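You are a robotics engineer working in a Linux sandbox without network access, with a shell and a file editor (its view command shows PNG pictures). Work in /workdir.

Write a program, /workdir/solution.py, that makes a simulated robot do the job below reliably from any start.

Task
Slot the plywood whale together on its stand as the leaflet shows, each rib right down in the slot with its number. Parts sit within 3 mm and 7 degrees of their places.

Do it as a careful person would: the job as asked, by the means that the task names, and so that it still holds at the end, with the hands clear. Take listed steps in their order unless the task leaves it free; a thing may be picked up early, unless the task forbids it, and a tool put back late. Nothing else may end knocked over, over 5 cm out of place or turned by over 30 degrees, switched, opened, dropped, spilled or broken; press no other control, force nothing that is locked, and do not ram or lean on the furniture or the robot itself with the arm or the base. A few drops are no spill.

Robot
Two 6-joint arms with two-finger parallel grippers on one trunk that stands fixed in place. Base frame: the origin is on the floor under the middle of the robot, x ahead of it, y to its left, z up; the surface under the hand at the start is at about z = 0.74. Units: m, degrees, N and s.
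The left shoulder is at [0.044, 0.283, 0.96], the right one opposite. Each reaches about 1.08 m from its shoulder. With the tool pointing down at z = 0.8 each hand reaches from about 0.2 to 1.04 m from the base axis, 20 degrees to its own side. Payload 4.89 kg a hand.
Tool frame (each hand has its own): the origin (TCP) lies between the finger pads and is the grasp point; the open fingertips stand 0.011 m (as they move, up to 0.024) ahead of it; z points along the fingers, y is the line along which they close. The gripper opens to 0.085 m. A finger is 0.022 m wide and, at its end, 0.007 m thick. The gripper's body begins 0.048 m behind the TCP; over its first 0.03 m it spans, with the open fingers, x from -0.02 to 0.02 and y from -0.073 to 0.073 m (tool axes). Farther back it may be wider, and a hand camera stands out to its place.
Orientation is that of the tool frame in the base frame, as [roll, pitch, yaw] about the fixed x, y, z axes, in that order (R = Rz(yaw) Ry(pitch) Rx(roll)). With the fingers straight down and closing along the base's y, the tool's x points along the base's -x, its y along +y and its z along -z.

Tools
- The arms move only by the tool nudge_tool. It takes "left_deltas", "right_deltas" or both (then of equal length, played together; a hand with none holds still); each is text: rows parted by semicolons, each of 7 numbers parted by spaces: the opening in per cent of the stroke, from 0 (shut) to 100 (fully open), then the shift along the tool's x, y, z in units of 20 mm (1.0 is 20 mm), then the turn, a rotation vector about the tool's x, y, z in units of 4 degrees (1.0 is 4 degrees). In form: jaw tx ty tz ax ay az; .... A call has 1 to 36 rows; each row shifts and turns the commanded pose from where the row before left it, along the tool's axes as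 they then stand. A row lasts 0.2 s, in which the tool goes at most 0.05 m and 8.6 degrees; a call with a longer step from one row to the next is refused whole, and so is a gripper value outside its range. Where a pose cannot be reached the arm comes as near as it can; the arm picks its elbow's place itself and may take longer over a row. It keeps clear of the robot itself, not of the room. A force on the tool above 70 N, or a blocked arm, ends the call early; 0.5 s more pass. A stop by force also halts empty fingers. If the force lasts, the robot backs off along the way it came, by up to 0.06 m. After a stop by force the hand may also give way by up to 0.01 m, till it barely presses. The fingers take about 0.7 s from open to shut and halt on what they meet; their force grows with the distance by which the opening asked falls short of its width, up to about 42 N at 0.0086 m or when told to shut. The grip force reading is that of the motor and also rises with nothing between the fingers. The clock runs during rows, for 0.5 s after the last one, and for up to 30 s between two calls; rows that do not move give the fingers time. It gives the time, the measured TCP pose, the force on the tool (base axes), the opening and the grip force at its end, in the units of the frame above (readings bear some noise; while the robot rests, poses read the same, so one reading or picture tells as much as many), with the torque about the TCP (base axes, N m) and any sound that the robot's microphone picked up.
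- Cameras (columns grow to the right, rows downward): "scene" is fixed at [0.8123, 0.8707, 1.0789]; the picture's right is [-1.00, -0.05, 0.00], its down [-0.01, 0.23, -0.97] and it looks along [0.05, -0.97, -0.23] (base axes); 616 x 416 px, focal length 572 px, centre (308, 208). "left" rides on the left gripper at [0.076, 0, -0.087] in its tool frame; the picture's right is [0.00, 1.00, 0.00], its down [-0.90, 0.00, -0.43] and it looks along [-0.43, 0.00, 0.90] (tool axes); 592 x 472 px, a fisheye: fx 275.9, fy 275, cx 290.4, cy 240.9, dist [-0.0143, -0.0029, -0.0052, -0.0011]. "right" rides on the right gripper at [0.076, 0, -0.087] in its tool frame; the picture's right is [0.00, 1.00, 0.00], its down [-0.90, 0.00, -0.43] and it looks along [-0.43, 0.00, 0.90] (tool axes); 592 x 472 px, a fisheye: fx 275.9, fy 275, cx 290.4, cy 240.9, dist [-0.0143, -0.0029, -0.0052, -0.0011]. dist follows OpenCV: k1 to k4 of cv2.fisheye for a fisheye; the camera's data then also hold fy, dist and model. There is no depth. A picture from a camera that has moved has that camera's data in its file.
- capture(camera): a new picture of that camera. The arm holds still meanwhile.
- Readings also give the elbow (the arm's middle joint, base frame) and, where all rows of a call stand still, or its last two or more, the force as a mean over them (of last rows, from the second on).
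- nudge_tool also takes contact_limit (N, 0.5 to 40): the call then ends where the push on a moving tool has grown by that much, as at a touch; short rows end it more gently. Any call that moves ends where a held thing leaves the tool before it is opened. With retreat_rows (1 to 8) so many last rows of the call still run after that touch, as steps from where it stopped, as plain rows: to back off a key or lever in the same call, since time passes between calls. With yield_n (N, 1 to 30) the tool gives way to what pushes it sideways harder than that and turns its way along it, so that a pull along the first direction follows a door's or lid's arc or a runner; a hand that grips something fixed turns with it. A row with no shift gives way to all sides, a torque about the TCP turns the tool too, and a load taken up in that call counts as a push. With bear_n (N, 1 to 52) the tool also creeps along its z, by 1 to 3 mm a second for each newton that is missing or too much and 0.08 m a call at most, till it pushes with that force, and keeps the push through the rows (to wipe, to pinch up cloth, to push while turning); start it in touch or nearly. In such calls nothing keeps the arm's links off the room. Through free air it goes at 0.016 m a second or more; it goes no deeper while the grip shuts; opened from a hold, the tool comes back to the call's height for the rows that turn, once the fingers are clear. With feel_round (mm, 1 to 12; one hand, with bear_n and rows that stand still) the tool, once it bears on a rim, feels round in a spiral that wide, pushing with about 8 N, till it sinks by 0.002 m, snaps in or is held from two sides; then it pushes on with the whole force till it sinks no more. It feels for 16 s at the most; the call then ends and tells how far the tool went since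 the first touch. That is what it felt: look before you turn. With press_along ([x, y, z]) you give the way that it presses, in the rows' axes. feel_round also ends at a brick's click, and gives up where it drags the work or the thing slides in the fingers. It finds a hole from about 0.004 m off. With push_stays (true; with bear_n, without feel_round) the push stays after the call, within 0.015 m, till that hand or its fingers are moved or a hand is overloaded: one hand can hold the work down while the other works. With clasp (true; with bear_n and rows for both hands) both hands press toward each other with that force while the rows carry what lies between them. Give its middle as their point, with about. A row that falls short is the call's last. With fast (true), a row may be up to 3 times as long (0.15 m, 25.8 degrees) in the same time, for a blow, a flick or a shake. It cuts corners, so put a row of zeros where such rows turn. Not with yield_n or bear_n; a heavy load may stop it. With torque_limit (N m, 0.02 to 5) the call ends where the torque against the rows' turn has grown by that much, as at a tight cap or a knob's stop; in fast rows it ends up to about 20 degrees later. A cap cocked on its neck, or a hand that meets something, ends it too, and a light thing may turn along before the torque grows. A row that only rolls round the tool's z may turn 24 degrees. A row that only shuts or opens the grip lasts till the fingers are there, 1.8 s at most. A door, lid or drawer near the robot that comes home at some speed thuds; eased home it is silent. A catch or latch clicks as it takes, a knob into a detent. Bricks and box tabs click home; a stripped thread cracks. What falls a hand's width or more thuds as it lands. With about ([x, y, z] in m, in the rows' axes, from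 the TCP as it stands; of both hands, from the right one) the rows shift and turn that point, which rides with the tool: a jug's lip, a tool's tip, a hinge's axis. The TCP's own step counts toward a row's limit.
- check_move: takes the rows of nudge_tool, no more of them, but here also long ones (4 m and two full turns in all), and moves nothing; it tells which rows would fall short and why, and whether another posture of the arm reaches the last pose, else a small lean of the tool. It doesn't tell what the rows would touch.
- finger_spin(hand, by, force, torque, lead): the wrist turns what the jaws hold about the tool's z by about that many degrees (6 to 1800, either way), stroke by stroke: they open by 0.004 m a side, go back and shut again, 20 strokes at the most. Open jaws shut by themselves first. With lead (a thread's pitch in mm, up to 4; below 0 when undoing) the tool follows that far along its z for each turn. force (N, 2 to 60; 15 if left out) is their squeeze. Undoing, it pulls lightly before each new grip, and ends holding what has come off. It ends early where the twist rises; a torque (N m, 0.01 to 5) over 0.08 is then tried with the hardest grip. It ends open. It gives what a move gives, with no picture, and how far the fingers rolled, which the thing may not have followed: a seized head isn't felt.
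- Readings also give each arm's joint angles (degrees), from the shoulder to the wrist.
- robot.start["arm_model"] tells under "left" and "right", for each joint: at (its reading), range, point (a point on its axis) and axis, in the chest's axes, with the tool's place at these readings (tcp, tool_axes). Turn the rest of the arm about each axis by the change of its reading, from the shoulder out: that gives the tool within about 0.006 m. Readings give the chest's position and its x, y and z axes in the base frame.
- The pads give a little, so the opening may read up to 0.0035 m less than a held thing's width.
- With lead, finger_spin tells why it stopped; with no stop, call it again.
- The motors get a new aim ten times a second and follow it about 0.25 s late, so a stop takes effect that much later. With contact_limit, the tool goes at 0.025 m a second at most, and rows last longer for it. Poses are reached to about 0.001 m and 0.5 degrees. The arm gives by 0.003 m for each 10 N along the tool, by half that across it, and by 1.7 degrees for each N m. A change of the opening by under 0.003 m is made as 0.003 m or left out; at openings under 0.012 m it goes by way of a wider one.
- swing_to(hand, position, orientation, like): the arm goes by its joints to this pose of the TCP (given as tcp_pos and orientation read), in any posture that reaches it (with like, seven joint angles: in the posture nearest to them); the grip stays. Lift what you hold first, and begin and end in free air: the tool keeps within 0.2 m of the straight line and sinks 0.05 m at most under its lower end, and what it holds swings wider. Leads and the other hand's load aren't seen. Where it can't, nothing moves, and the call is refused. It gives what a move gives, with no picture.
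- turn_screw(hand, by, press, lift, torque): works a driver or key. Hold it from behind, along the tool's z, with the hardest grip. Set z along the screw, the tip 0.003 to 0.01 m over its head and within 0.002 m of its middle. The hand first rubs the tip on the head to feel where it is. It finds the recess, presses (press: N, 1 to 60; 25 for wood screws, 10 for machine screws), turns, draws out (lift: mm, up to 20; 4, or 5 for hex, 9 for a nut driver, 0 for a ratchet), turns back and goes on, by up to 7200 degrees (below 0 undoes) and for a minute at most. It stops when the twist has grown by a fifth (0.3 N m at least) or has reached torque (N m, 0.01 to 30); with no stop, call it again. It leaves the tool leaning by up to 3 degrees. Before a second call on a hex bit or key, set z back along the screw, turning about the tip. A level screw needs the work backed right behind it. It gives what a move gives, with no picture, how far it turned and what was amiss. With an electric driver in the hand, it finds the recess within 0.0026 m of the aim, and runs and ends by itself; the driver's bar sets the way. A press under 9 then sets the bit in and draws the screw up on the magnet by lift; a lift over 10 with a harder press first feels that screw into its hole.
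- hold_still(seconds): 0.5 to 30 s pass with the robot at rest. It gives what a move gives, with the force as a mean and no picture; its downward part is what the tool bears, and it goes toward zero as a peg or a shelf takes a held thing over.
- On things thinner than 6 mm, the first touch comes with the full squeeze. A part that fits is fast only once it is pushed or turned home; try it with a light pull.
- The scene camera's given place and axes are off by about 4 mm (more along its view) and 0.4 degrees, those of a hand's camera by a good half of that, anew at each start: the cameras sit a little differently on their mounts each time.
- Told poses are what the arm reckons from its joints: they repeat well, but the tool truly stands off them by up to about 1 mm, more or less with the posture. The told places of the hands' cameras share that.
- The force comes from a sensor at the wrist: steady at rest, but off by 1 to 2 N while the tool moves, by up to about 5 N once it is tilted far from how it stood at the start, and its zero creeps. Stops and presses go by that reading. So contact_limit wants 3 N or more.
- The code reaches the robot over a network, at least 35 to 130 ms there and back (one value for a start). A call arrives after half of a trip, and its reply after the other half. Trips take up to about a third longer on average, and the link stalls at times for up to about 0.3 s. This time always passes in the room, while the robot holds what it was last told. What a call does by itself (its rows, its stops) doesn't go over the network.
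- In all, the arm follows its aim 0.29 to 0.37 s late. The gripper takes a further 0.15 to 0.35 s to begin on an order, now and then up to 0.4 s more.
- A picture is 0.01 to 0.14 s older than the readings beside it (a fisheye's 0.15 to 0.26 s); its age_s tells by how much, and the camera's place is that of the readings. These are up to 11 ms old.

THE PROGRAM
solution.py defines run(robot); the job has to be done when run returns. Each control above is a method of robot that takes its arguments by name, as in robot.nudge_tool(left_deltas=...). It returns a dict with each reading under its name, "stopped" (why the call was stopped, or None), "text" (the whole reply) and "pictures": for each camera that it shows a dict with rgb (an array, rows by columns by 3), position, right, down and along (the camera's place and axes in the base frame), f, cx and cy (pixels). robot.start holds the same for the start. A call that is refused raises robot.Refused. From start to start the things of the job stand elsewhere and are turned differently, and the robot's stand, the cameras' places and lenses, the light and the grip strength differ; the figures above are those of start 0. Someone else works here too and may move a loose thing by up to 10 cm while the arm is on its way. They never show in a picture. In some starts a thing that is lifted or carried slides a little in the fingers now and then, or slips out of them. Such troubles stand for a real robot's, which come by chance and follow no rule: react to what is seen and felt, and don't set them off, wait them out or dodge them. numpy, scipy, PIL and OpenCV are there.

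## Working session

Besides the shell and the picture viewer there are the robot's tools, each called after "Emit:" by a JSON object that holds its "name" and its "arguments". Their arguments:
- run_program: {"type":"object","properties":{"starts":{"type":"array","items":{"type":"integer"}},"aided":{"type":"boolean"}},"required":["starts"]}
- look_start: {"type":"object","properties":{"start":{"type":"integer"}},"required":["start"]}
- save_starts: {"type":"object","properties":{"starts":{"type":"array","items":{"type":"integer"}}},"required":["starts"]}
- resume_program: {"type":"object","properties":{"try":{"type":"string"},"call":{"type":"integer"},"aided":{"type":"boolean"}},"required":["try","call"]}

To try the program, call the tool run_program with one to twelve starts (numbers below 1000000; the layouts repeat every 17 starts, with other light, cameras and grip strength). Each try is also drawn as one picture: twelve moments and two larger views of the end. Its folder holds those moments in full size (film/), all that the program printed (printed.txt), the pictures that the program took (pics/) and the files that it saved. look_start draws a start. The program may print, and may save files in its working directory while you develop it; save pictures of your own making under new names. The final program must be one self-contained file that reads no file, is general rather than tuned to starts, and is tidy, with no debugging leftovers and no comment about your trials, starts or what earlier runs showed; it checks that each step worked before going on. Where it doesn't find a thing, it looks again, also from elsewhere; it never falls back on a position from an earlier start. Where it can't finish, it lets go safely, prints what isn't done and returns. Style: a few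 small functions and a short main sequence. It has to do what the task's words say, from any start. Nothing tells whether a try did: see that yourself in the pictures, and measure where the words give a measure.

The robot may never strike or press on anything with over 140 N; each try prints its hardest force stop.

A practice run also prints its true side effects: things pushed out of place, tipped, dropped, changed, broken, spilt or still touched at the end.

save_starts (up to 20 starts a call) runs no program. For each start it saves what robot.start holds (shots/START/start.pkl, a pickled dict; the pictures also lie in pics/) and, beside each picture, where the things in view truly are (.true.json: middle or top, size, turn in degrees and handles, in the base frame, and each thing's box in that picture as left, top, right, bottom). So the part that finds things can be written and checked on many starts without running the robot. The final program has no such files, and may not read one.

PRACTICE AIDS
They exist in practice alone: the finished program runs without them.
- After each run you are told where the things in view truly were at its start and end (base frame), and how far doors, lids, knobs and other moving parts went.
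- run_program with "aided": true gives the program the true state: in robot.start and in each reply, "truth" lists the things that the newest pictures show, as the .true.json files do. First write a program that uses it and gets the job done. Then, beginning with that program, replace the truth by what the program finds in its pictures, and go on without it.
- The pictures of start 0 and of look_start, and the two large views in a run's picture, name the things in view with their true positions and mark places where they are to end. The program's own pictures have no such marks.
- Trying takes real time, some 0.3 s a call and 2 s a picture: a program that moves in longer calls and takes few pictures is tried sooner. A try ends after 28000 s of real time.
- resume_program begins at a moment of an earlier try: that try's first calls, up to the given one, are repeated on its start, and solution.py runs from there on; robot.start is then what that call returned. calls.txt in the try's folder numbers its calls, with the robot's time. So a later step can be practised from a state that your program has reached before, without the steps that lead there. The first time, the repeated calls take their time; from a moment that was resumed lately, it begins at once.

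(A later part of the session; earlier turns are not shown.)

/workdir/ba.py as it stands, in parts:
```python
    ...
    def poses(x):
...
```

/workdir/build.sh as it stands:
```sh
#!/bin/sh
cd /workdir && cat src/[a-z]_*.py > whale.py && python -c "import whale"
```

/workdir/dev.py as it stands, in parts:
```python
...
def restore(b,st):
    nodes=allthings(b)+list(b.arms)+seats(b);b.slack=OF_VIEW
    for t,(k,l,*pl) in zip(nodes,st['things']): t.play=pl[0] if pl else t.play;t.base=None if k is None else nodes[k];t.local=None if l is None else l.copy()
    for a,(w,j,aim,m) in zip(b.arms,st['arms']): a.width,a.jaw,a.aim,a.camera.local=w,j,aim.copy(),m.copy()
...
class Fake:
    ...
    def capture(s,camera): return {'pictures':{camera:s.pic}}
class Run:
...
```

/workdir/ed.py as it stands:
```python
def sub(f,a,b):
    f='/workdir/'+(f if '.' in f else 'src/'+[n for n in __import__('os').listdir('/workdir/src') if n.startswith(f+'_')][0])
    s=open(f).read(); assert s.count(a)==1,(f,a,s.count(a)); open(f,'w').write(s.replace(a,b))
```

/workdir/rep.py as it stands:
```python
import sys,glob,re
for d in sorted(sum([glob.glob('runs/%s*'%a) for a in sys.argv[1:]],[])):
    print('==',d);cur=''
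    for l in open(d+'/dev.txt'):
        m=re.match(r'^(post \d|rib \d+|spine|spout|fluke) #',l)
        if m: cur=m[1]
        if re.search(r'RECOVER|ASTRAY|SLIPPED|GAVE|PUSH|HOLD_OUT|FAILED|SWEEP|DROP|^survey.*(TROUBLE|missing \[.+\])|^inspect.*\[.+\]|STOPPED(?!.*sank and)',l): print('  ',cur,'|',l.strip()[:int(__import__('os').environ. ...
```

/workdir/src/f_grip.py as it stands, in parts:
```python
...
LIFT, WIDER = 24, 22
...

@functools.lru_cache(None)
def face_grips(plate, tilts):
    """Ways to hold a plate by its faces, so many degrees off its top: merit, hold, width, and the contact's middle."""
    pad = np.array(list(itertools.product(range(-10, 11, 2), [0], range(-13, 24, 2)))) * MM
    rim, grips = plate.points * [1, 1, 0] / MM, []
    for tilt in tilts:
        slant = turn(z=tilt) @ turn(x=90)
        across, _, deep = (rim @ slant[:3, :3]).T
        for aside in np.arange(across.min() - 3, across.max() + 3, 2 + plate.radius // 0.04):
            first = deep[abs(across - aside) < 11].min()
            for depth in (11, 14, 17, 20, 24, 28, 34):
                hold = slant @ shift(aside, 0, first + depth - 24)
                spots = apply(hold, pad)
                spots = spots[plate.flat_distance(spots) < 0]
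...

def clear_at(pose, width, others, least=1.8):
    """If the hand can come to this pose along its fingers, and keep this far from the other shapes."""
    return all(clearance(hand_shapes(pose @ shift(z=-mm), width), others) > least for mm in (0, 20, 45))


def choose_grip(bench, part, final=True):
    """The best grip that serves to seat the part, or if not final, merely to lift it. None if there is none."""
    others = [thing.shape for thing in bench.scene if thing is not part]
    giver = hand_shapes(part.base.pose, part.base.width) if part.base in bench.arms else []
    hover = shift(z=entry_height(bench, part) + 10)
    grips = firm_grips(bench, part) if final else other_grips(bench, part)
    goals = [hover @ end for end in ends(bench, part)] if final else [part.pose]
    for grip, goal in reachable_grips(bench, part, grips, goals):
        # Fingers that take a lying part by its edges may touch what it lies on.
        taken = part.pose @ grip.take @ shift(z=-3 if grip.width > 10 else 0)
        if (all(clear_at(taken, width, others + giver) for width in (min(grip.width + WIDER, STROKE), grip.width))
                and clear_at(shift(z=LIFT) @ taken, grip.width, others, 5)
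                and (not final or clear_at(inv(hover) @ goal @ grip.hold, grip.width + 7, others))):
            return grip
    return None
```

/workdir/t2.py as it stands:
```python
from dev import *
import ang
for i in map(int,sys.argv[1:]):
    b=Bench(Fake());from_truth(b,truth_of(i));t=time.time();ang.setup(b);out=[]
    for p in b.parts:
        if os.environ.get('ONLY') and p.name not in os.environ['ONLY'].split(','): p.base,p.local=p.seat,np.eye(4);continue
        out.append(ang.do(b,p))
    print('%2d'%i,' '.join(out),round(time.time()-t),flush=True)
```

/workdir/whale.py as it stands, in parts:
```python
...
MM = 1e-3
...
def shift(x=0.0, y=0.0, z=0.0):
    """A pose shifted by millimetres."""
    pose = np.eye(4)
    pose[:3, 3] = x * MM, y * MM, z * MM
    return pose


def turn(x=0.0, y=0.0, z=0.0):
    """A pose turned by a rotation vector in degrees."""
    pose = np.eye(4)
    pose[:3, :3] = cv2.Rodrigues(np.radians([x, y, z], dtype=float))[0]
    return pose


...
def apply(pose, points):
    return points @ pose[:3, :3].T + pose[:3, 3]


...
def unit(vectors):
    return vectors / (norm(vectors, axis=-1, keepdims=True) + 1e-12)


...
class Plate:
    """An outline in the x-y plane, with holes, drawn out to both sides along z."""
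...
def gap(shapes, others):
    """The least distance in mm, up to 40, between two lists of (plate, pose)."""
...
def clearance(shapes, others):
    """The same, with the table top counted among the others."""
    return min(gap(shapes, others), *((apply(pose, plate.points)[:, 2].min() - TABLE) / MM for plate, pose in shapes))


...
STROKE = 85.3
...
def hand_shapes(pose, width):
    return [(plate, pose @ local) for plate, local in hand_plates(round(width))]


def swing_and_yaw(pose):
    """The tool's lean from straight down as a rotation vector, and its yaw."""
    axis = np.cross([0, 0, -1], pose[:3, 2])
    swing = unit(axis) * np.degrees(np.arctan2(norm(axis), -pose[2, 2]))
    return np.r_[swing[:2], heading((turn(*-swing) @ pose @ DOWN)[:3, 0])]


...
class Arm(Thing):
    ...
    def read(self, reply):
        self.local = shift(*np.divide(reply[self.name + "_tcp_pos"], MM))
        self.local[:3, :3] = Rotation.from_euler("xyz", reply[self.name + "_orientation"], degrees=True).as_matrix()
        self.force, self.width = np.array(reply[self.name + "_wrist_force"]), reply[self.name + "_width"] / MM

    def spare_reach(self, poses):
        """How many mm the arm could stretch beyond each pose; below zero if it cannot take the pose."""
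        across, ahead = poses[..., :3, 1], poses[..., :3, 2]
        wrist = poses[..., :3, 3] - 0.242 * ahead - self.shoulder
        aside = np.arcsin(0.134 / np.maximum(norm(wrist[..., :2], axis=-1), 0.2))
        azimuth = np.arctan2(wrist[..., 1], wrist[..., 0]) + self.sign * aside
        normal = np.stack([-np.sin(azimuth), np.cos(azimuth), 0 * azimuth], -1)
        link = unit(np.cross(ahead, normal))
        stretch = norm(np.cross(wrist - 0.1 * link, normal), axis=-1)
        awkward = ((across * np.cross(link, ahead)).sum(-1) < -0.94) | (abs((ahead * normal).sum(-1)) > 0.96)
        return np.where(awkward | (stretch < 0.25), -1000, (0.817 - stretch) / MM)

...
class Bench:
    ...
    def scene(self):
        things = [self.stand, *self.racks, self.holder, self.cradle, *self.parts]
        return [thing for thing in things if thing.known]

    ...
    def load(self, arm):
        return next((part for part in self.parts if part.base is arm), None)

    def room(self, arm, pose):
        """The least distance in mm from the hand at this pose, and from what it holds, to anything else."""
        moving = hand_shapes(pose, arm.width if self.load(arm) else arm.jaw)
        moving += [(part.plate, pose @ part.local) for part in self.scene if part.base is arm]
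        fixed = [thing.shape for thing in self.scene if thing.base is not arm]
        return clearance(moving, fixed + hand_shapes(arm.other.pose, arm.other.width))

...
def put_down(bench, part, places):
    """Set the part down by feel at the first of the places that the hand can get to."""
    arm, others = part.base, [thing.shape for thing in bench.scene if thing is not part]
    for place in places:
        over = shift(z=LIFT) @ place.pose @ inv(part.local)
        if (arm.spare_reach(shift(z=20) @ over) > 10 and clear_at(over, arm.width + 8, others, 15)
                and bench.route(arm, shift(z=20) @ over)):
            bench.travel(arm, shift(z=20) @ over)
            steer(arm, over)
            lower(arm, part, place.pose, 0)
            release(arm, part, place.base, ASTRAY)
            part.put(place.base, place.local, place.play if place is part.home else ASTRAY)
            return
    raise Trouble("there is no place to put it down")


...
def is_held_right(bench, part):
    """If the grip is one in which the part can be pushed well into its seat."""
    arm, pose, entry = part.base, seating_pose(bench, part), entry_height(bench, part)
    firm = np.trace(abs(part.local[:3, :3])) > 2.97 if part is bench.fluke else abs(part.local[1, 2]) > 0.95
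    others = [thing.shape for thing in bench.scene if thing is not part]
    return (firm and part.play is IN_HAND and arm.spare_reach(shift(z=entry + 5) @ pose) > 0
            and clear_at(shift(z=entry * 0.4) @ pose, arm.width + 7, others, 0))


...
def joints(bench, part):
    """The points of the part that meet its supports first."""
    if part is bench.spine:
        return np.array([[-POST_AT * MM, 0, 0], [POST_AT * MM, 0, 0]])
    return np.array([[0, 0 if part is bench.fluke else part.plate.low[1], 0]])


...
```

```bash
cd /workdir && W=190 python rep.py 042 | uniq -f6 | awk '!(/there is no grip|has been moved|was blocked/ && c[$0~/grip/?1:$0~/moved/?2:3]++>1)' | cut -c1-200
```

```text
== runs/042_start110
   rib 1 | DROP rib 1 row 8 of 19 [846. 347. 961.]
   rib 1 | RECOVER #126 let fall
   rib 1 | ASTRAY rib 1 [0.88 0.22 0.78] 6 False
   rib 1 | ASTRAY rib 1 [0.93 0.47 0.74] 6 False
   rib 1 | ASTRAY rib 1 [0.68 0.47 0.74] 6 False
   rib 1 | ASTRAY rib 6 [0.88 0.22 0.78] 6 True [885.4 215.8 770.7] yaw -66.51 zrow [87.2 -2.7 -0.5] match 0.82 vs truth [-1. -0.  1.]
   rib 1 | ASTRAY rib 1 [0.95 0.48 0.74] 6 False
   rib 1 | ASTRAY rib 1 [0.66 0.47 0.74] 6 False
   rib 1 | ASTRAY rib 1 [1.1  0.12 0.82] 4 False
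   rib 1 | survey #269  ['-1.3 1.1 -2.5 0.0 -0.1 -0.2', '0.9 0.0 -0.3 -0.0 0.0 -0.1'] missing ['rib 1']
   rib 1 | GAVE UP #269 TROUBLE the rib 1 is nowhere to be seen
   rib 2 | DROP rib 2 row 12 of 27 [ 849. -212.  997.]
   rib 2 | RECOVER #281 let fall
   rib 2 | ASTRAY rib 1 [ 0.78 -0.1   0.75] 6 True [ 793.2 -123.6  753.3] yaw -19.81 zrow [ -1.6 -16.3  73.6] match 0.55 vs truth [ 4. -1. -2.]
   rib 2 | ASTRAY rib 2 [ 0.83 -0.38  0.75] 6 False
   rib 2 | ASTRAY rib 2 [ 0.74 -0.34  0.76] 6 False
   rib 2 | ASTRAY rib 2 [ 1.1  -0.11  0.8 ] 4 False
   rib 2 | ASTRAY rib 2 [ 0.86 -0.23  0.79] 6 False
   rib 2 | ASTRAY rib 2 [ 0.82 -0.12  0.76] 6 False
   rib 2 | ASTRAY rib 2 [ 1.1  -0.11  0.8 ] 4 False
   rib 2 | survey #422  ['-1.4 1.1 -2.2 -0.0 -0.1 -0.2', '0.9 -0.1 -0.1 -0.1 0.0 -0.1'] missing ['rib 2']
   rib 2 | GAVE UP #422 TROUBLE the rib 2 is nowhere to be seen
   rib 5 | DROP rib 5 row 8 of 20 [ 874. -171.  950.]
   rib 5 | RECOVER #434 let fall
   rib 5 | ASTRAY rib 2 [1.1  0.09 0.74] 4 False
   rib 5 | ASTRAY rib 2 [ 0.7  -0.27  0.78] 6 False
   rib 5 | ASTRAY rib 2 [ 0.83 -0.38  0.75] 6 False
   rib 5 | ASTRAY rib 5 [1.1  0.09 0.74] 4 True [1109.2   81.8  744.3] yaw -96.32 zrow [ -0.2   3.4 -86.6] match 0.80 vs truth [ 2. -0.  1.]
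   rib 5 | ASTRAY rib 2 [ 0.8  -0.14  0.77] 6 True [ 789.2 -123.3  755.6] yaw -14.74 zrow [ -0.6 -16.1  73.9] match 0.89 vs truth [ 0. -0.  1.]
   rib 5 | RECOVER #552 there is no grip within reach
   rib 5 | GAVE UP #570 TROUBLE the rib 5 could not be fitted
   rib 10 | DROP rib 10 row 7 of 22 [716. 282. 935.]
   rib 10 | RECOVER #612 let fall
   rib 10 | ASTRAY rib 10 [0.68 0.44 0.75] 6 True [679.  443.5 746.5] yaw 83.71 zrow [ -1.1  -9.2 -80.7] match 0.73 vs truth [-0. -1.  4.]
   rib 10 | # 660 nudge_tool STOPPED stopped in row 1 (left hand): the held thing left the tool; the commanded pose is now the measured one
   rib 10 | GRASP FAILED #660 TROUBLE it has slipped out of the fingers
   rib 10 | RECOVER #660 it has slipped out of the fingers
   rib 10 | # 661 nudge_tool STOPPED stopped in row 5 (left hand): the held thing left the tool; the commanded pose is now the measured one
   rib 10 | survey #661 TROUBLE it has slipped out of the fingers ['-1.5 1.1 -2.3 0.0 -0.1 -0.2', '0.5 -0.2 -0.1 -0.0 0.1 -0.1'] missing []
   rib 10 | GAVE UP #661 TROUBLE it has slipped out of the fingers
   spout | DROP spout row 4 of 24 [723. 240. 890.]
   spout | RECOVER #673 let fall
   spout | ASTRAY rib 10 [0.66 0.44 0.74] 6 True [664.5 435.9 746.2] yaw 102.10 zrow [  1.2  -9.2 -80.7] match 0.74 vs truth [-0. -0.  3.]
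   spout | ASTRAY spout [0.66 0.16 0.74] 6 True [638.  185.5 742.9] yaw 46.01 zrow [ -0.3   0.  -89.7] match 0.90 vs truth [ 0. -0. -0.]
   spout | HOLD_OUT #735 True [695.  128.6 914.5] yaw 30.03 zrow [  0.2  60.  -30. ] [-52. -30. -60.]
== runs/042_start111
   post 1 | DROP post 1 row 7 of 14 [ 754. -159.  836.]
   post 1 | RECOVER #39 let fall
   post 1 | ASTRAY post 1 [ 0.78 -0.18  0.76] 6 True [ 770.2 -186.   764.2] yaw -26.82 zrow [-1.8  2.2 87.1] match 0.84 vs truth [-0.  1.  0.]
   post 1 | HOLD_OUT #90 True [ 692.7 -131.8  905.6] yaw -29.96 zrow [ 0.1 60.1 29.9] [ 52. -30.  60.]
   post 2 | DROP post 2 row 3 of 16 [693. 377. 863.]
   post 2 | RECOVER #133 let fall
   post 2 | ASTRAY post 2 [0.69 0.35 0.78] 6 True [691.3 360.8 766.3] yaw -97.61 zrow [-57.2  32.8  -0.3] match 0.71 vs truth [-0.  1.  0.]
   post 2 | RECOVER #178 it has been moved
   post 2 | GAVE UP #474 TROUBLE the post 2 could not be fitted
== runs/042_start112
   rib 1 | DROP rib 1 row 4 of 19 [822. 264. 905.]
   rib 1 | RECOVER #122 let fall
   rib 1 | ASTRAY rib 1 [1.1  0.11 0.79] 4 False
   rib 1 | ASTRAY rib 1 [ 1.1  -0.2   0.78] 3 False
   rib 1 | ASTRAY rib 1 [1.02 0.05 0.83] 4 False
   rib 1 | ASTRAY rib 1 [1.1  0.11 0.79] 4 False
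   rib 1 | ASTRAY rib 1 [ 1.1  -0.2   0.78] 3 False
   rib 1 | ASTRAY rib 1 [ 0.78 -0.06  0.87] 6 False
   rib 1 | survey #235  ['-1.0 -1.0 -0.9 -0.1 -0.2 -0.1', '-0.3 -1.1 1.1 0.0 -0.2 -0.1'] missing ['rib 1']
   rib 1 | GAVE UP #235 TROUBLE the rib 1 is nowhere to be seen
   rib 3 | DROP rib 3 row 3 of 22 [ 761. -377.  871.]
   rib 3 | RECOVER #247 let fall
   rib 3 | ASTRAY rib 1 [1.1  0.11 0.79] 4 False
   rib 3 | ASTRAY rib 1 [ 1.1  -0.2   0.78] 3 False
   rib 3 | ASTRAY rib 1 [ 0.7  -0.45  0.84] 6 False
   rib 3 | ASTRAY rib 3 [ 0.75 -0.36  0.86] 6 False
   rib 3 | ASTRAY rib 3 [ 0.79 -0.5   0.84] 6 False
   rib 3 | ASTRAY rib 1 [1.1  0.11 0.79] 4 False
   rib 3 | ASTRAY rib 1 [ 1.1  -0.2   0.78] 3 False
   rib 3 | ASTRAY rib 1 [ 0.78 -0.07  0.87] 6 False
== runs/042_start113
   post 1 | SLIPPED 2.1 -15.1 -0.3 0.2 -0.6 0.6
   rib 2 | DROP rib 2 row 5 of 25 [ 829. -295.  930.]
   rib 2 | RECOVER #125 let fall
   rib 2 | ASTRAY rib 2 [ 0.89 -0.01  0.82] 6 True [889.3   1.6 785. ] yaw 78.20 zrow [ 0.2 89.7  0.1] match 0.74 vs truth [ 0. -0. -0.]
   rib 6 | DROP rib 6 row 2 of 20 [860. 254. 831.]
   rib 6 | RECOVER #234 let fall
   rib 9 | DROP rib 9 row 8 of 11 [ 757. -127.  895.]
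   rib 9 | RECOVER #314 let fall
   rib 9 | ASTRAY rib 9 [ 0.81 -0.1   0.76] 6 True [809.5 -98.8 757.6] yaw -102.55 zrow [-44.4 -15.9  41.3] match 0.87 vs truth [0. 0. 1.]
   rib 9 | RECOVER #359 there is no grip within reach
   rib 9 | RECOVER #361 the rib 9 is not where it was
   rib 9 | RECOVER #421 the rib 9 is not where it was
   rib 9 | GAVE UP #455 TROUBLE the rib 9 could not be fitted
   spout | DROP spout row 3 of 24 [692. 236. 851.]
   spout | RECOVER #467 let fall
   spout | ASTRAY spout [0.62 0.23 0.74] 6 True [649.4 238.3 743.9] yaw -89.34 zrow [  0.2   0.1 -89.8] match 0.89 vs truth [-1.  0.  1.]
   spout | HOLD_OUT #518 True [695.4 131.1 913. ] yaw 29.74 zrow [  0.6  60.2 -29.8] [-52. -30. 119.]
   fluke | # 555 nudge_tool STOPPED stopped in row 7 (right hand): the arm was blocked (forearm on something outside); the commanded pose is now the measured one
   fluke | RECOVER #555 the right arm did not get there: stopped in row 7 (right hand): the arm was blocked (forearm on something outside); the commanded pose is now the measured one
   fluke | GAVE UP #588 TROUBLE the fluke could not be fitted
```

View /workdir/runs/042_start113/film.png

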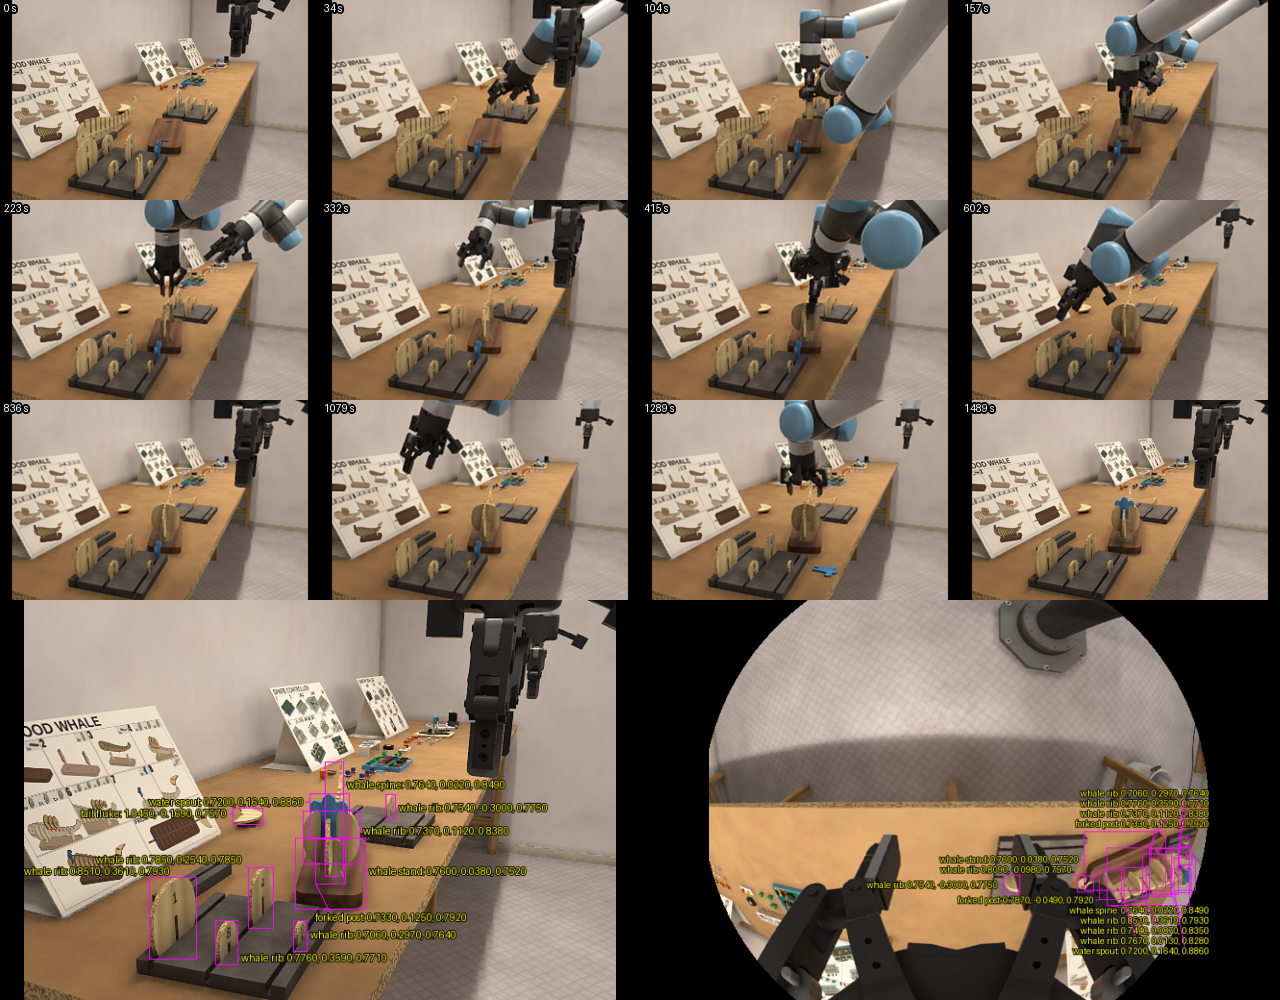

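View /workdir/runs/042_start110/film.png

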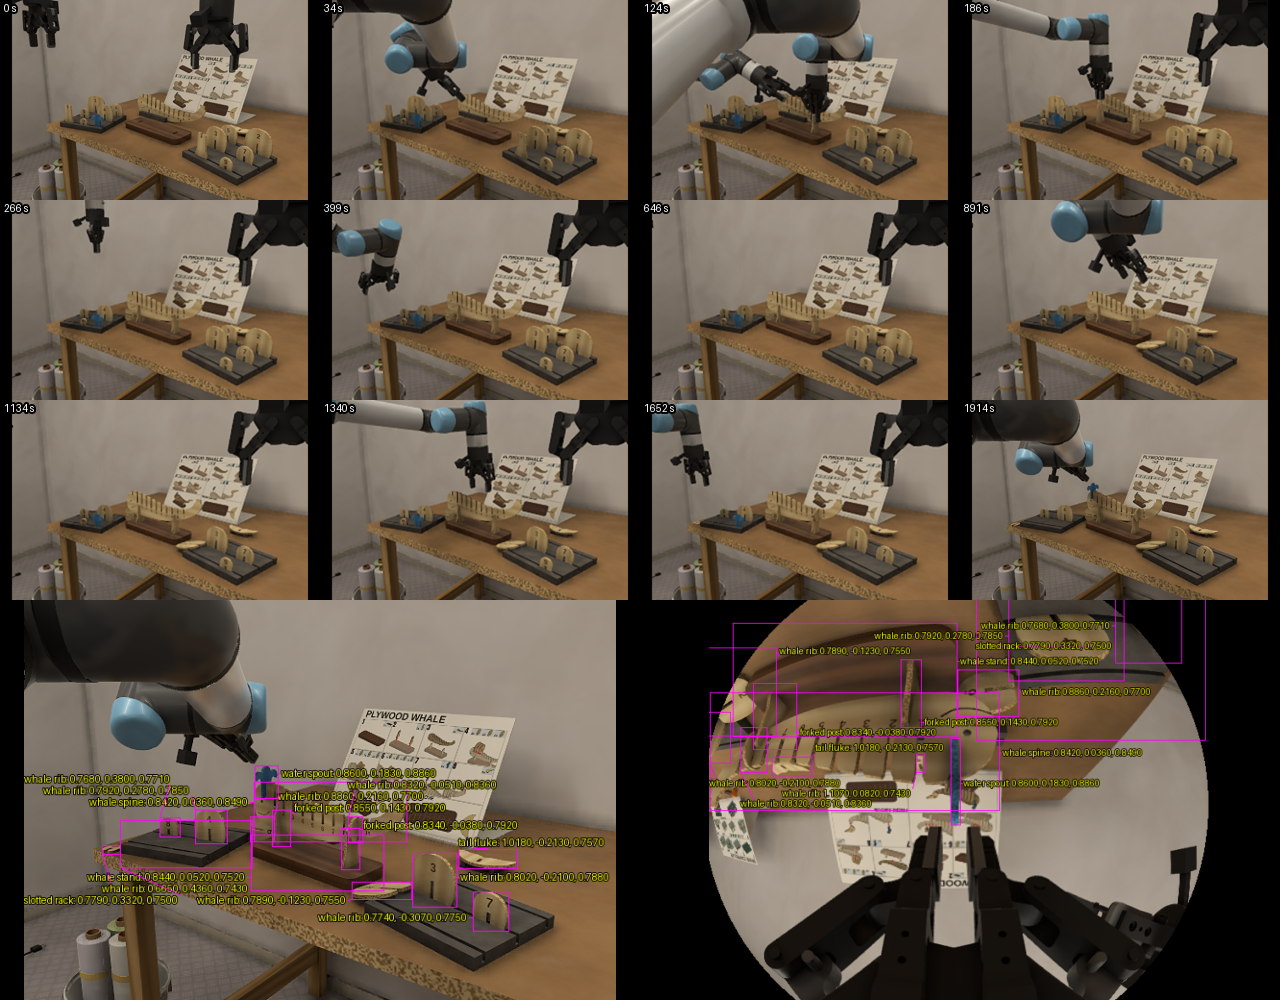

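```bash
cd /workdir && grep -A8 "^fluke" runs/042_start113/dev.txt | cut -c1-200 | head -12; cat kin.py | head -60; python - <<'E'
import pickle,numpy as np
s=pickle.load(open('/workdir/shots/0/start.pkl','rb'))
m=s['arm_model']['right']
for k,v in m.items():
    if isinstance(v,list) and isinstance(v[0],dict):
        for j in v: print(j)
    else: print(k,v)
E
cat > solution.py <<'E'
def run(robot):
    print(robot.start['text'][:1500])
    import cv2
    for c in ('scene','left','right'):
        cv2.imwrite('/workdir/v/%s.png'%c,robot.capture(camera=c)['pictures'][c]['rgb'][...,::-1])
E
```

```text
fluke #551 t=1418 05:19:27
  confirm #554 [191] fluke 0.87 moved 0.4 -0.0 -0.5 -0.0 -0.5 -0.0  
  grip PROVISIONAL right swing [-24. -39. -31.] at [11.  2. 20.] lean 0 spare 5 width 42 closing 126
   # 555 nudge_tool STOPPED stopped in row 7 (right hand): the arm was blocked (forearm on something outside); the commanded pose is now the measured one
  picked #555 TROUBLE the right arm did not get there: stopped in row 7 (right hand): the arm was blocked (forearm on something outside); the commanded pose is now the measured one
  RECOVER #555 the right arm did not get there: stopped in row 7 (right hand): the arm was blocked (forearm on something outside); the commanded pose is now the measured one
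  confirm #557 [192] fluke 0.85 moved 0.1 -0.0 0.1 -0.0 -0.0 -0.0  
  grip PROVISIONAL right swing [-24. -39. -31.] at [11.  2. 20.] lean 0 spare 6 width 42 closing 126
   # 558 nudge_tool STOPPED stopped in row 7 (right hand): the arm was blocked (forearm on something outside); the commanded pose is now the measured one
import numpy as np,pickle
from scipy.spatial.transform import Rotation as Rot
from scipy.optimize import least_squares
np.set_printoptions(precision=4,suppress=True,linewidth=200)
def fk(m,q,chest=np.array([0,0,.96])):
    R=np.eye(3);t=np.zeros(3)
    for i in range(7):
        a=np.array(m['axis'][i]);n=np.linalg.norm(a)
        if n<.5: continue
        Ri=Rot.from_rotvec(a/n*np.radians(q[i]-m['at'][i])).as_matrix();p=np.array(m['point'][i])
        t=t+R@(p-Ri@p);R=R@Ri
    return R@np.array(m['tcp'])+t+chest,R@np.array(m['tool_axes']).T
def down(yaw,pitch=0,roll=0):
    return Rot.from_euler('z',yaw,degrees=True).as_matrix()@np.diag([-1.,1,-1])@Rot.from_euler('yx',[pitch,roll],degrees=True).as_matrix()
def ik(side,p,R,flip=1):
    s=1 if side=='left' else -1
    B=np.array([.06,.42*s,.96]);z=R[:,2];W=p-.242*z-B
    rho=np.hypot(*W[:2]);az=np.arctan2(W[1],W[0])+s*np.arcsin(.134/rho)
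    er=np.array([np.cos(az),np.sin(az),0]);n=np.array([-np.sin(az),np.cos(az),0])
    a=np.cross(z,n);a*=flip/np.linalg.norm(a)
    W4=W-.1*a;r,h=W4@er,W4[2];d=np.hypot(r,h)
    c=np.clip((d*d-.425**2-.392**2)/(2*.425*.392),-1,1);q4=np.arccos(c)
    q2=np.arctan2(r,h)-np.arctan2(.392*np.sin(q4),.425+.392*np.cos(q4))
    q5=q2+q4-np.arctan2(-a[2],a@er)
    q6=np.arccos(np.clip(-s*z@n,-1,1))*flip
    y0=np.cross(a,z);q7=np.arctan2(-R[:,1]@a,R[:,1]@y0)
    return .817-d,np.degrees([-s*az,q2,0,q4,q5,q6,s*q7])
at [-14.02, 4.31, 0.0, 97.04, 101.43, 90.02, -13.97]
range [[-170.0, 170.0], [-95.0, 112.0], [0.0, 0.0], [2.0, 164.0], [-66.0, 273.0], [-170.0, 170.0], [-175.0, 175.0]]
point [[0.06, -0.42, 0.0], [0.0934, -0.2861, 0.0], [0.0934, -0.2861, 0.0], [0.0927, -0.421, 0.4238], [0.4656, -0.5141, 0.3466], [0.4963, -0.3908, 0.3466], [0.5935, -0.4151, 0.2468]]
axis [[0.0, 0.0, 1.0], [0.2423, 0.9702, 0.0], [0.0, 0.0, 0.0], [0.2423, 0.9702, 0.0], [-0.2423, -0.9702, 0.0], [-0.9702, 0.2423, -0.0014], [0.0013, -0.0006, -1.0]]
slides [False, False, False, False, False, False, False]
tcp [0.5937, -0.4152, 0.1047]
tool_axes [[-1.0, 0.001, -0.0013], [0.001, 1.0, -0.0006], [0.0013, -0.0006, -1.0]]
```

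Emit:
{"name": "resume_program", "arguments": {"try": "042_start113", "call": 555, "aided": true}}

```text
start 113: the program ran to its end; ended at 1430 s after 3 calls; force stops 0; side effects: wh spine is still touched; picture: runs/043_start113/film.png
truly, at the start (base frame, m): whale stand middle [0.76, 0.037, 0.752], turned -73.0 degrees; forked post middle [0.699, 0.37, 0.788], turned 5.0 degrees; forked post middle [0.681, -0.204, 0.788], turned -1.0 degrees; whale spine middle [0.939, 0.107, 0.798], turned -90.0 degrees; whale rib middle [0.851, 0.361, 0.793], turned 5.0 degrees; whale rib middle [0.829, -0.295, 0.791], turned -1.0 degrees; whale rib middle [0.756, -0.195, 0.788], turned -1.0 degrees; whale rib middle [0.785, 0.254, 0.785], turned 5.0 degrees; whale rib middle [0.831, -0.187, 0.782], turned -1.0 degrees; whale rib middle [0.86, 0.253, 0.778], turned 5.0 degrees; whale rib middle [0.754, -0.3, 0.775], turned -1.0 degrees; whale rib middle [0.776, 0.359, 0.771], turned 5.0 degrees; whale rib middle [0.679, -0.294, 0.768], turned -1.0 degrees; whale rib middle [0.706, 0.297, 0.764], turned 5.0 degrees; water spout middle [0.712, 0.231, 0.779], turned 5.0 degrees; tail fluke middle [1.045, -0.169, 0.757], turned 23.0 degrees
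truly, at the end (base frame, m): whale stand middle [0.76, 0.037, 0.752], turned -73.0 degrees; forked post middle [0.735, 0.124, 0.8], turned -73.0 degrees; forked post middle [0.789, -0.05, 0.793], turned -73.0 degrees; whale spine middle [0.772, 0.021, 0.853], turned -73.0 degrees; whale rib middle [0.851, 0.361, 0.793], turned 5.0 degrees; whale rib middle [0.743, 0.111, 0.846], turned -74.0 degrees; whale rib middle [0.75, 0.087, 0.842], turned -74.0 degrees; whale rib middle [0.785, 0.254, 0.785], turned 5.0 degrees; whale rib middle [0.831, -0.187, 0.782], turned -1.0 degrees; whale rib middle [0.772, 0.012, 0.831], turned -73.0 degrees; whale rib middle [0.754, -0.3, 0.775], turned -1.0 degrees; whale rib middle [0.776, 0.359, 0.771], turned 5.0 degrees; whale rib middle [0.809, -0.099, 0.757], turned -72.0 degrees; whale rib middle [0.706, 0.297, 0.764], turned 5.0 degrees; water spout middle [0.734, 0.163, 0.896], turned 107.0 degrees; tail fluke middle [1.045, -0.169, 0.757], turned 23.0 degrees
clock: 1429.5
left_tcp_pos: [0.4788, 0.4338, 1.0391]
left_orientation: [-179.9, 0.7, 180.0]
left_wrist_force: [-0.8, 0.1, 0.5]
left_moment: [0.0, -0.09, -0.03]
left_width: 0.0847
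left_grip_force: 0.0
left_joint angles: [-20.7, -11.5, 0.0, 115.8, 104.9, 89.7, -20.7]
left_elbow: [-0.017, 0.3839, 1.3759]
right_tcp_pos: [1.0293, -0.1744, 0.8296]
right_orientation: [177.4, 46.8, 147.4]
right_wrist_force: [1.2, -0.3, 0.8]
right_moment: [0.08, 0.22, -0.09]
right_width: 0.0645
right_grip_force: 0.0
right_joint angles: [13.3, 78.3, 0.0, 28.5, 145.0, 119.5, 34.5]
right_elbow: [0.4628, -0.3171, 1.046]
right joints allow a turn about the tool's z of: [140.0, -210.0]
the right forearm leant on something, up to 83 N
chest position: [-0.0006, -0.0001, 0.9599]
chest axes: [[1.0, 0.0004, 0.0006], [-0.0004, 1.0, 0.0001], [-0.0006, -0.0001, 1.0]]
hardest press of base, trunk or arm so far: 82 N
stops so far: 1
stopped in row 7 (right hand): the arm was blocked (forearm on something outside); the commanded pose is now the measured one
```

View /workdir/v/scene.png

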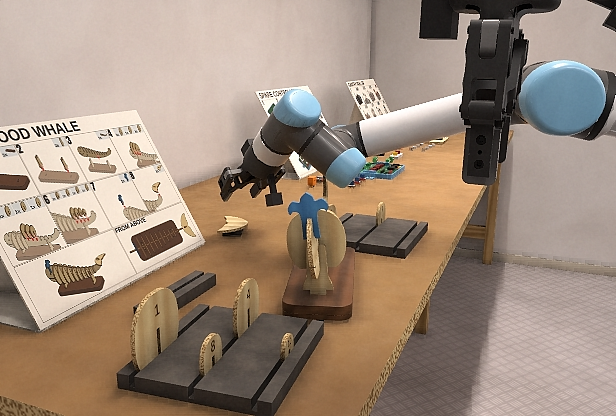

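```bash
cd /workdir && cat body.py | head -40; cat reach2.py | head -20
```

```text
import sys;sys.path.insert(0,'/workdir')
from mot import *
def run(robot):
    log=[];L=Arm(robot,'left',log);R=Arm(robot,'right',log)
    try: main(robot,L,R)
    finally: pickle.dump(log,open('log.pkl','wb'))
def main(robot,L,R):
    L.quiet=R.quiet=True
    def both(name):
        o=R.snap(name);L.log[-1].update(hp=L.p,hR=L.R,hw=L.w)
    R.go([.62,-.2,.98],down(90,-40))
    R.go([.62,-.06,.93],down(90,-60),wait=3)
    L.go([.62,.2,1.],down(-90))
    for j in (100,50,10):
        L.go([.62,.08,.93],down(-90),jaw=j,wait=3);both('grip%d'%j);L.snap('own%d'%j)
    L.go([.62,.08,.93],down(0),jaw=100,wait=3);both('side')
    for name,x,y,top in(('rib1',.8315,.278,.84),('rib4',.7515,.182,.824),('rib10',.680,.236,.783),('spout',.676,.169,.812)):
        z=top+.010
        L.go([x,y,.93],down(-93),jaw=25)
        L.go([x,y,z],step=.02,wait=2);L.snap('pre'+name);L.go(jaw=0,wait=1)
        L.go([x,y,.97],step=.02)
        L.go([.62,.03,.98],down(0),wait=3);both(name);L.snap('own'+name)
        L.go([.62,.03,.96],down(0),wait=3);both(name)
        L.go([x,y,.97],down(-93));L.go([x,y,z+.02],wait=1);L.go([x,y,z+.001],step=.004,contact_limit=4);L.go(jaw=25);L.go([x,y,.93]);L.cp=L.p.copy()
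    R.go([.55,-.4,1.05],down(0))
    L.quiet=False
    L.go([.88,.04,.95],down(89.6,30),jaw=30)
    p=np.array([.9092,.038,.822])
    L.go(p+[0,.02,.035],wait=2);L.snap('prespine')
    L.go(p,step=.02,wait=2);L.snap('prespine');L.go(jaw=0,wait=1)
    L.go(p+[0,0,.03],step=.01,wait=2);L.snap('ownspine')
    L.go([.8,.06,.98]);L.go([.70,.12,1.],down(0,30),wait=3);L.snap('ownspine')
    R.go([.66,-.2,.98],down(90,-40))
    for x in (.72,.64,.80,.86):
        R.go([x,-.0,.96],down(90,-60),wait=3);both('spine')
    R.go([.75,-.12,.96],down(90,-60),wait=3);both('spine')
from kin import ik
from fit import *
from tr import load
import models as M
def tool(flip,tilt): # in part frame
    return turn(z=tilt)@turn(x=90)@turn(z=180*flip)
H={96:0,89:1,81:2,74:3,67:4,60:5,53:6,46:7,39:8,32:9}
zs=[99,96.5,93.5,90.5,87.5,86,86,88,92.5,99]
for i in range(17):
    T=load(i);st=[t for t in T if t['name']=='whale stand'][0]
    S=upright(*st['centre'][:2],.74,st['yaw']);out=[]
    for t in T:
        if t['size'][0]!=.006: continue
        P=upright(*t['centre'],t['yaw']-90);h=t['size'][2]
        if t['name']=='whale rib': k=H[round(t['size'][1]*1e3)];G=S@shift((-104+26*k)*MM,zs[k]*MM);nm='r%d'%(k+1);up=h*.95
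        elif t['name']=='forked post': G=S@shift(-.091*np.sign(t['centre'][1]),.052);nm='p';up=.03
        else: G=S@shift(-.13,.15);nm='sp';up=.04
        G=G@turn(y=90);best=None
        for side in('left','right'):
          for f in(0,1):
```

```bash
cd /workdir && cat > e3.py <<'E'
from ed import sub
sub('c','''def swing_and_yaw(pose):''','''@functools.lru_cache(None)
def rod_plate(length):
    return Plate([48 * turn(z=angle)[:2, 0] for angle in range(0, 360, 30)], length, spacing=15)


def rod(start, direction, length):
    """A link of the arm, so many mm long."""
    pose, across = np.eye(4), unit(np.cross(direction, [0.3, 0.4, 0.5]))
    pose[:3] = np.c_[across, np.cross(direction, across), direction, start + direction * length * MM / 2]
    return rod_plate(length), pose


def swing_and_yaw(pose):''')
sub('c','''    def spare_reach(self, poses):
        """How many mm the arm could stretch beyond each pose; below zero if it cannot take the pose."""
        across, ahead = poses[..., :3, 1], poses[..., :3, 2]
        wrist = poses[..., :3, 3] - 0.242 * ahead - self.shoulder
        aside = np.arcsin(0.134 / np.maximum(norm(wrist[..., :2], axis=-1), 0.2))
        azimuth = np.arctan2(wrist[..., 1], wrist[..., 0]) + self.sign * aside
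        normal = np.stack([-np.sin(azimuth), np.cos(azimuth), 0 * azimuth], -1)
        link = unit(np.cross(ahead, normal))
        stretch''','''    def wrist(self, poses):
        """For tool poses: the way from the shoulder to the wrist, and the axes of the wrist's first two joints."""
        wrist = poses[..., :3, 3] - 0.242 * poses[..., :3, 2] - self.shoulder
        aside = np.arcsin(0.134 / np.maximum(norm(wrist[..., :2], axis=-1), 0.2))
        azimuth = np.arctan2(wrist[..., 1], wrist[..., 0]) + self.sign * aside
        normal = np.stack([-np.sin(azimuth), np.cos(azimuth), 0 * azimuth], -1)
        return wrist, normal, unit(np.cross(poses[..., :3, 2], normal))

    def shapes(self, pose, width):
        """The hand, the wrist's housings and the forearm, with the tool at this pose."""
        wrist, normal, link = self.wrist(pose)
        end = wrist - 0.1 * link + 0.127 * self.sign * normal
        bend = np.arccos(min((norm(end) ** 2 + 0.392 ** 2 - 0.425 ** 2) / (2 * 0.392 * norm(end)), 1))
        forearm = apply(turn(*normal * np.degrees(bend)), -unit(end))
        return [*hand_shapes(pose, width), rod(self.shoulder + wrist, -link, 165),
                rod(self.shoulder + end + 0.06 * self.sign * normal, -self.sign * normal, 190),
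                rod(self.shoulder + end, forearm, 390)]

    def spare_reach(self, poses):
        """How many mm the arm could stretch beyond each pose; below zero if it cannot take the pose."""
        across, ahead = poses[..., :3, 1], poses[..., :3, 2]
        wrist, normal, link = self.wrist(poses)
        stretch''')
sub('d','''        moving = hand_shapes(pose, arm.width''','''        moving = arm.shapes(pose, arm.width''')
sub('d','from the hand at this pose','from the arm at this pose')
sub('f','''def clear_at(pose, width, others, least=1.8):
    """If the hand can come to this pose along its fingers, and keep this far from the other shapes."""
    return all(clearance(hand_shapes(pose''','''def clear_at(arm, pose, width, others, least=1.8):
    """If the arm can come to this pose along its fingers, and keep this far from the other shapes."""
    return all(clearance(arm.shapes(pose''')
s=open('src/f_grip.py').read()
a=s.index('        # Fingers that take a lying')
s=s[:a]+'''        # Fingers that take a lying part by its edges may touch what it lies on.
        arm, taken = grip.arm, part.pose @ grip.take @ shift(z=-3 if grip.width > 10 else 0)
        openings = min(grip.width + WIDER, STROKE), grip.width
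        if (all(clear_at(arm, taken, width, others + giver) for width in openings)
                and clear_at(arm, shift(z=LIFT) @ taken, grip.width, others, 5)
                and (not final or clear_at(arm, inv(hover) @ goal @ grip.hold, grip.width + 7, others))):
            return grip
    return None
'''
open('src/f_grip.py','w').write(s)
sub('g','clear_at(over,','clear_at(arm, over,')
sub('g','clear_at(shift(z=entry * 0.4)','clear_at(arm, shift(z=entry * 0.4)')
E
python e3.py && ./build.sh && cat > t11.py <<'E'
from dev import *
R=Run('042_start113');b=R.b;restore(b,R.log[191]['state']);arm=b.right
P=shift(1029.3,-174.4,829.6);P[:3,:3]=Rotation.from_euler('xyz',[177.4,46.8,147.4],degrees=True).as_matrix()
S=arm.shapes(P,64)
print([round(gap([s],[b.spine.shape]),1) for s in S], 'elbow',apply(S[-1][1],np.array([0,0,.195])))
import json
c=json.load(open(sorted(glob.glob('runs/043_start113/pics/*scene.json'))[0]));im=cv2.resize(cv2.imread('v/scene.png'),None,fx=3,fy=3,interpolation=cv2.INTER_CUBIC)
A=np.array([c['right'],c['down'],c['along']])
for (pl,po),col in zip(S[-4:],[(255,0,255),(0,0,255),(0,255,0),(255,0,0)]):
    q=(apply(po,pl.points)-c['position'])@A.T;px=q[:,:2]/q[:,2:]*c['f']+[c['cx'],c['cy']]
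    cv2.polylines(im,[cv2.convexHull(np.int32(px*3))],True,col,1)
cv2.imwrite('v/a.png',im[150:750,550:1500])
E
python t11.py
```

```text
[40.0, 40.0, 40.0, np.float64(39.8), 40.0, np.float64(-6.0), np.float64(-16.3), 40.0] elbow [ 0.47 -0.32  1.05]
```

View /workdir/v/a.png

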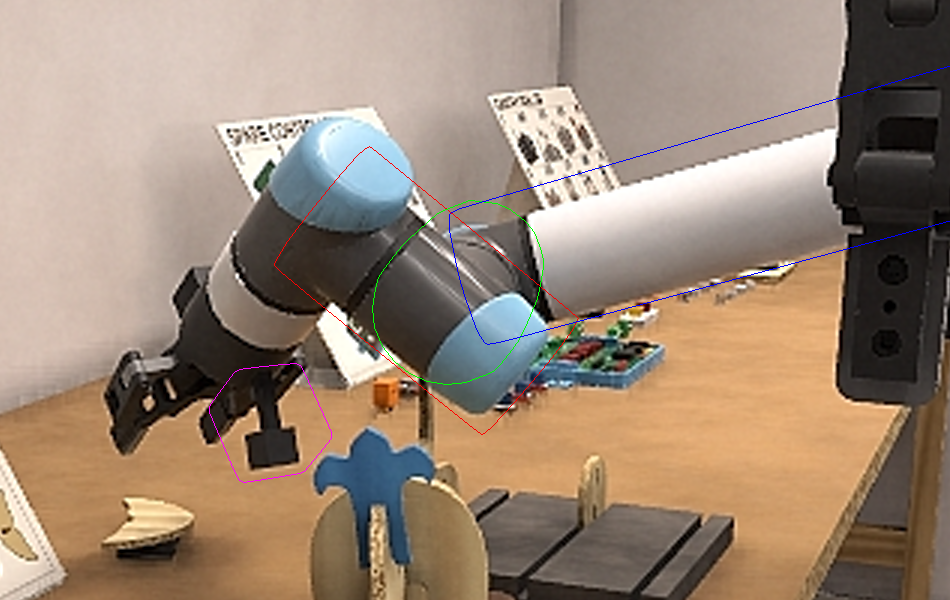

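```bash
cd /workdir && (python t2.py 0 1 2 3 4 5 6 7 8 > o1.txt 2>&1 & python t2.py 9 10 11 12 13 14 15 16 > o2.txt 2>&1; wait); cat o1.txt o2.txt
```

```text
Still running in the background as job /tmp/bash_jobs.1000/c72ceb4462f5 (pid 8711).
```

```bash
cd /workdir && cat o1.txt o2.txt
```

```text
 0 l0 r0 l36 l0 r0 r0 l0 r20 l10 r0 l10 r0 l20 l0 r0 83
 1 l0 r0 r33 l0 r0 r0 l0 r0 l10 r0 l20 r0 r10 l0 r0 90
 2 l0 r0 l36 l0 r10 r0 l0 r10 l10 r0 l20 r0 l20 l0 r30(w42 cl-114 yaw36 sp24)>r0 74
 3 l0 r0 r28/15 l0 r0 r0 l0 r0 l0 r0 l0 r0 l10 l0 r0 89
 4 l10 r0 r20/15 l10 r10 r0 l20 r0 l20 r0 l20 r0 l20 l10 r30(w42 cl132 yaw-34 sp3)>r0 101
 5 l0 r0 l14/12 l0 r20 r10 l0 r0 l0 r0 l0 r0 l10 l0 r0 84
 6 l0 r0 l36 l0 r0 r0 l0 r0 l10 r0 l20 r0 r10 l0 r0 97
 7 l0 r0 l12/12 l0 r0 r0 l0 r0 l0 r0 l0 r0 l10 l0 r0 84
 8 l0 r0 l16/15 l0 r30 r20 l0 r10 l0 r0 l0 r0 l10 l0 r30(w41 cl-120 yaw54 sp29)>r0 76
 9 l0 r0 l20/12 l0 r0 r0 l0 r0 l0 r0 l0 r0 l10 l0 r15(w42 cl-114 yaw67 sp28)>r0 89
10 l0 r0 l36 l0 r0 r0 l0 r0 l0 r0 l20 r0 l20 l0 r0 92
11 l0 r0 l9/6 l0 r0 r0 l0 r10 l0 r0 l0 r0 l10 l0 r45(w42 cl-138 yaw65 sp8)>r0 93
12 l10 r0 r28/15 l10 r10 r10 l20 r10 l30 r0 l40 r0 r10 l10 r45(w41 cl-120 yaw54 sp6)>r0 80
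13 l0 r0 r28/15 l0 r10 r10 l10 r20 l10 r0 l20 r0 l20 l0 r0 76
14 l0 r0 l10/9 l0 r10 r10 l0 r10 l0 r0 l0 r0 l10 l0 r0 88
15 l0 r0 l30/15 l0 r30 r20 l0 r10 l0 r0 l0 r0 l10 l0 r0 78
16 l0 r0 l15/15 l0 r30 r20 l0 r10 l0 r0 l10 r0 l10 l0 r15(w42 cl-114 yaw61 sp16)>r0 71
```

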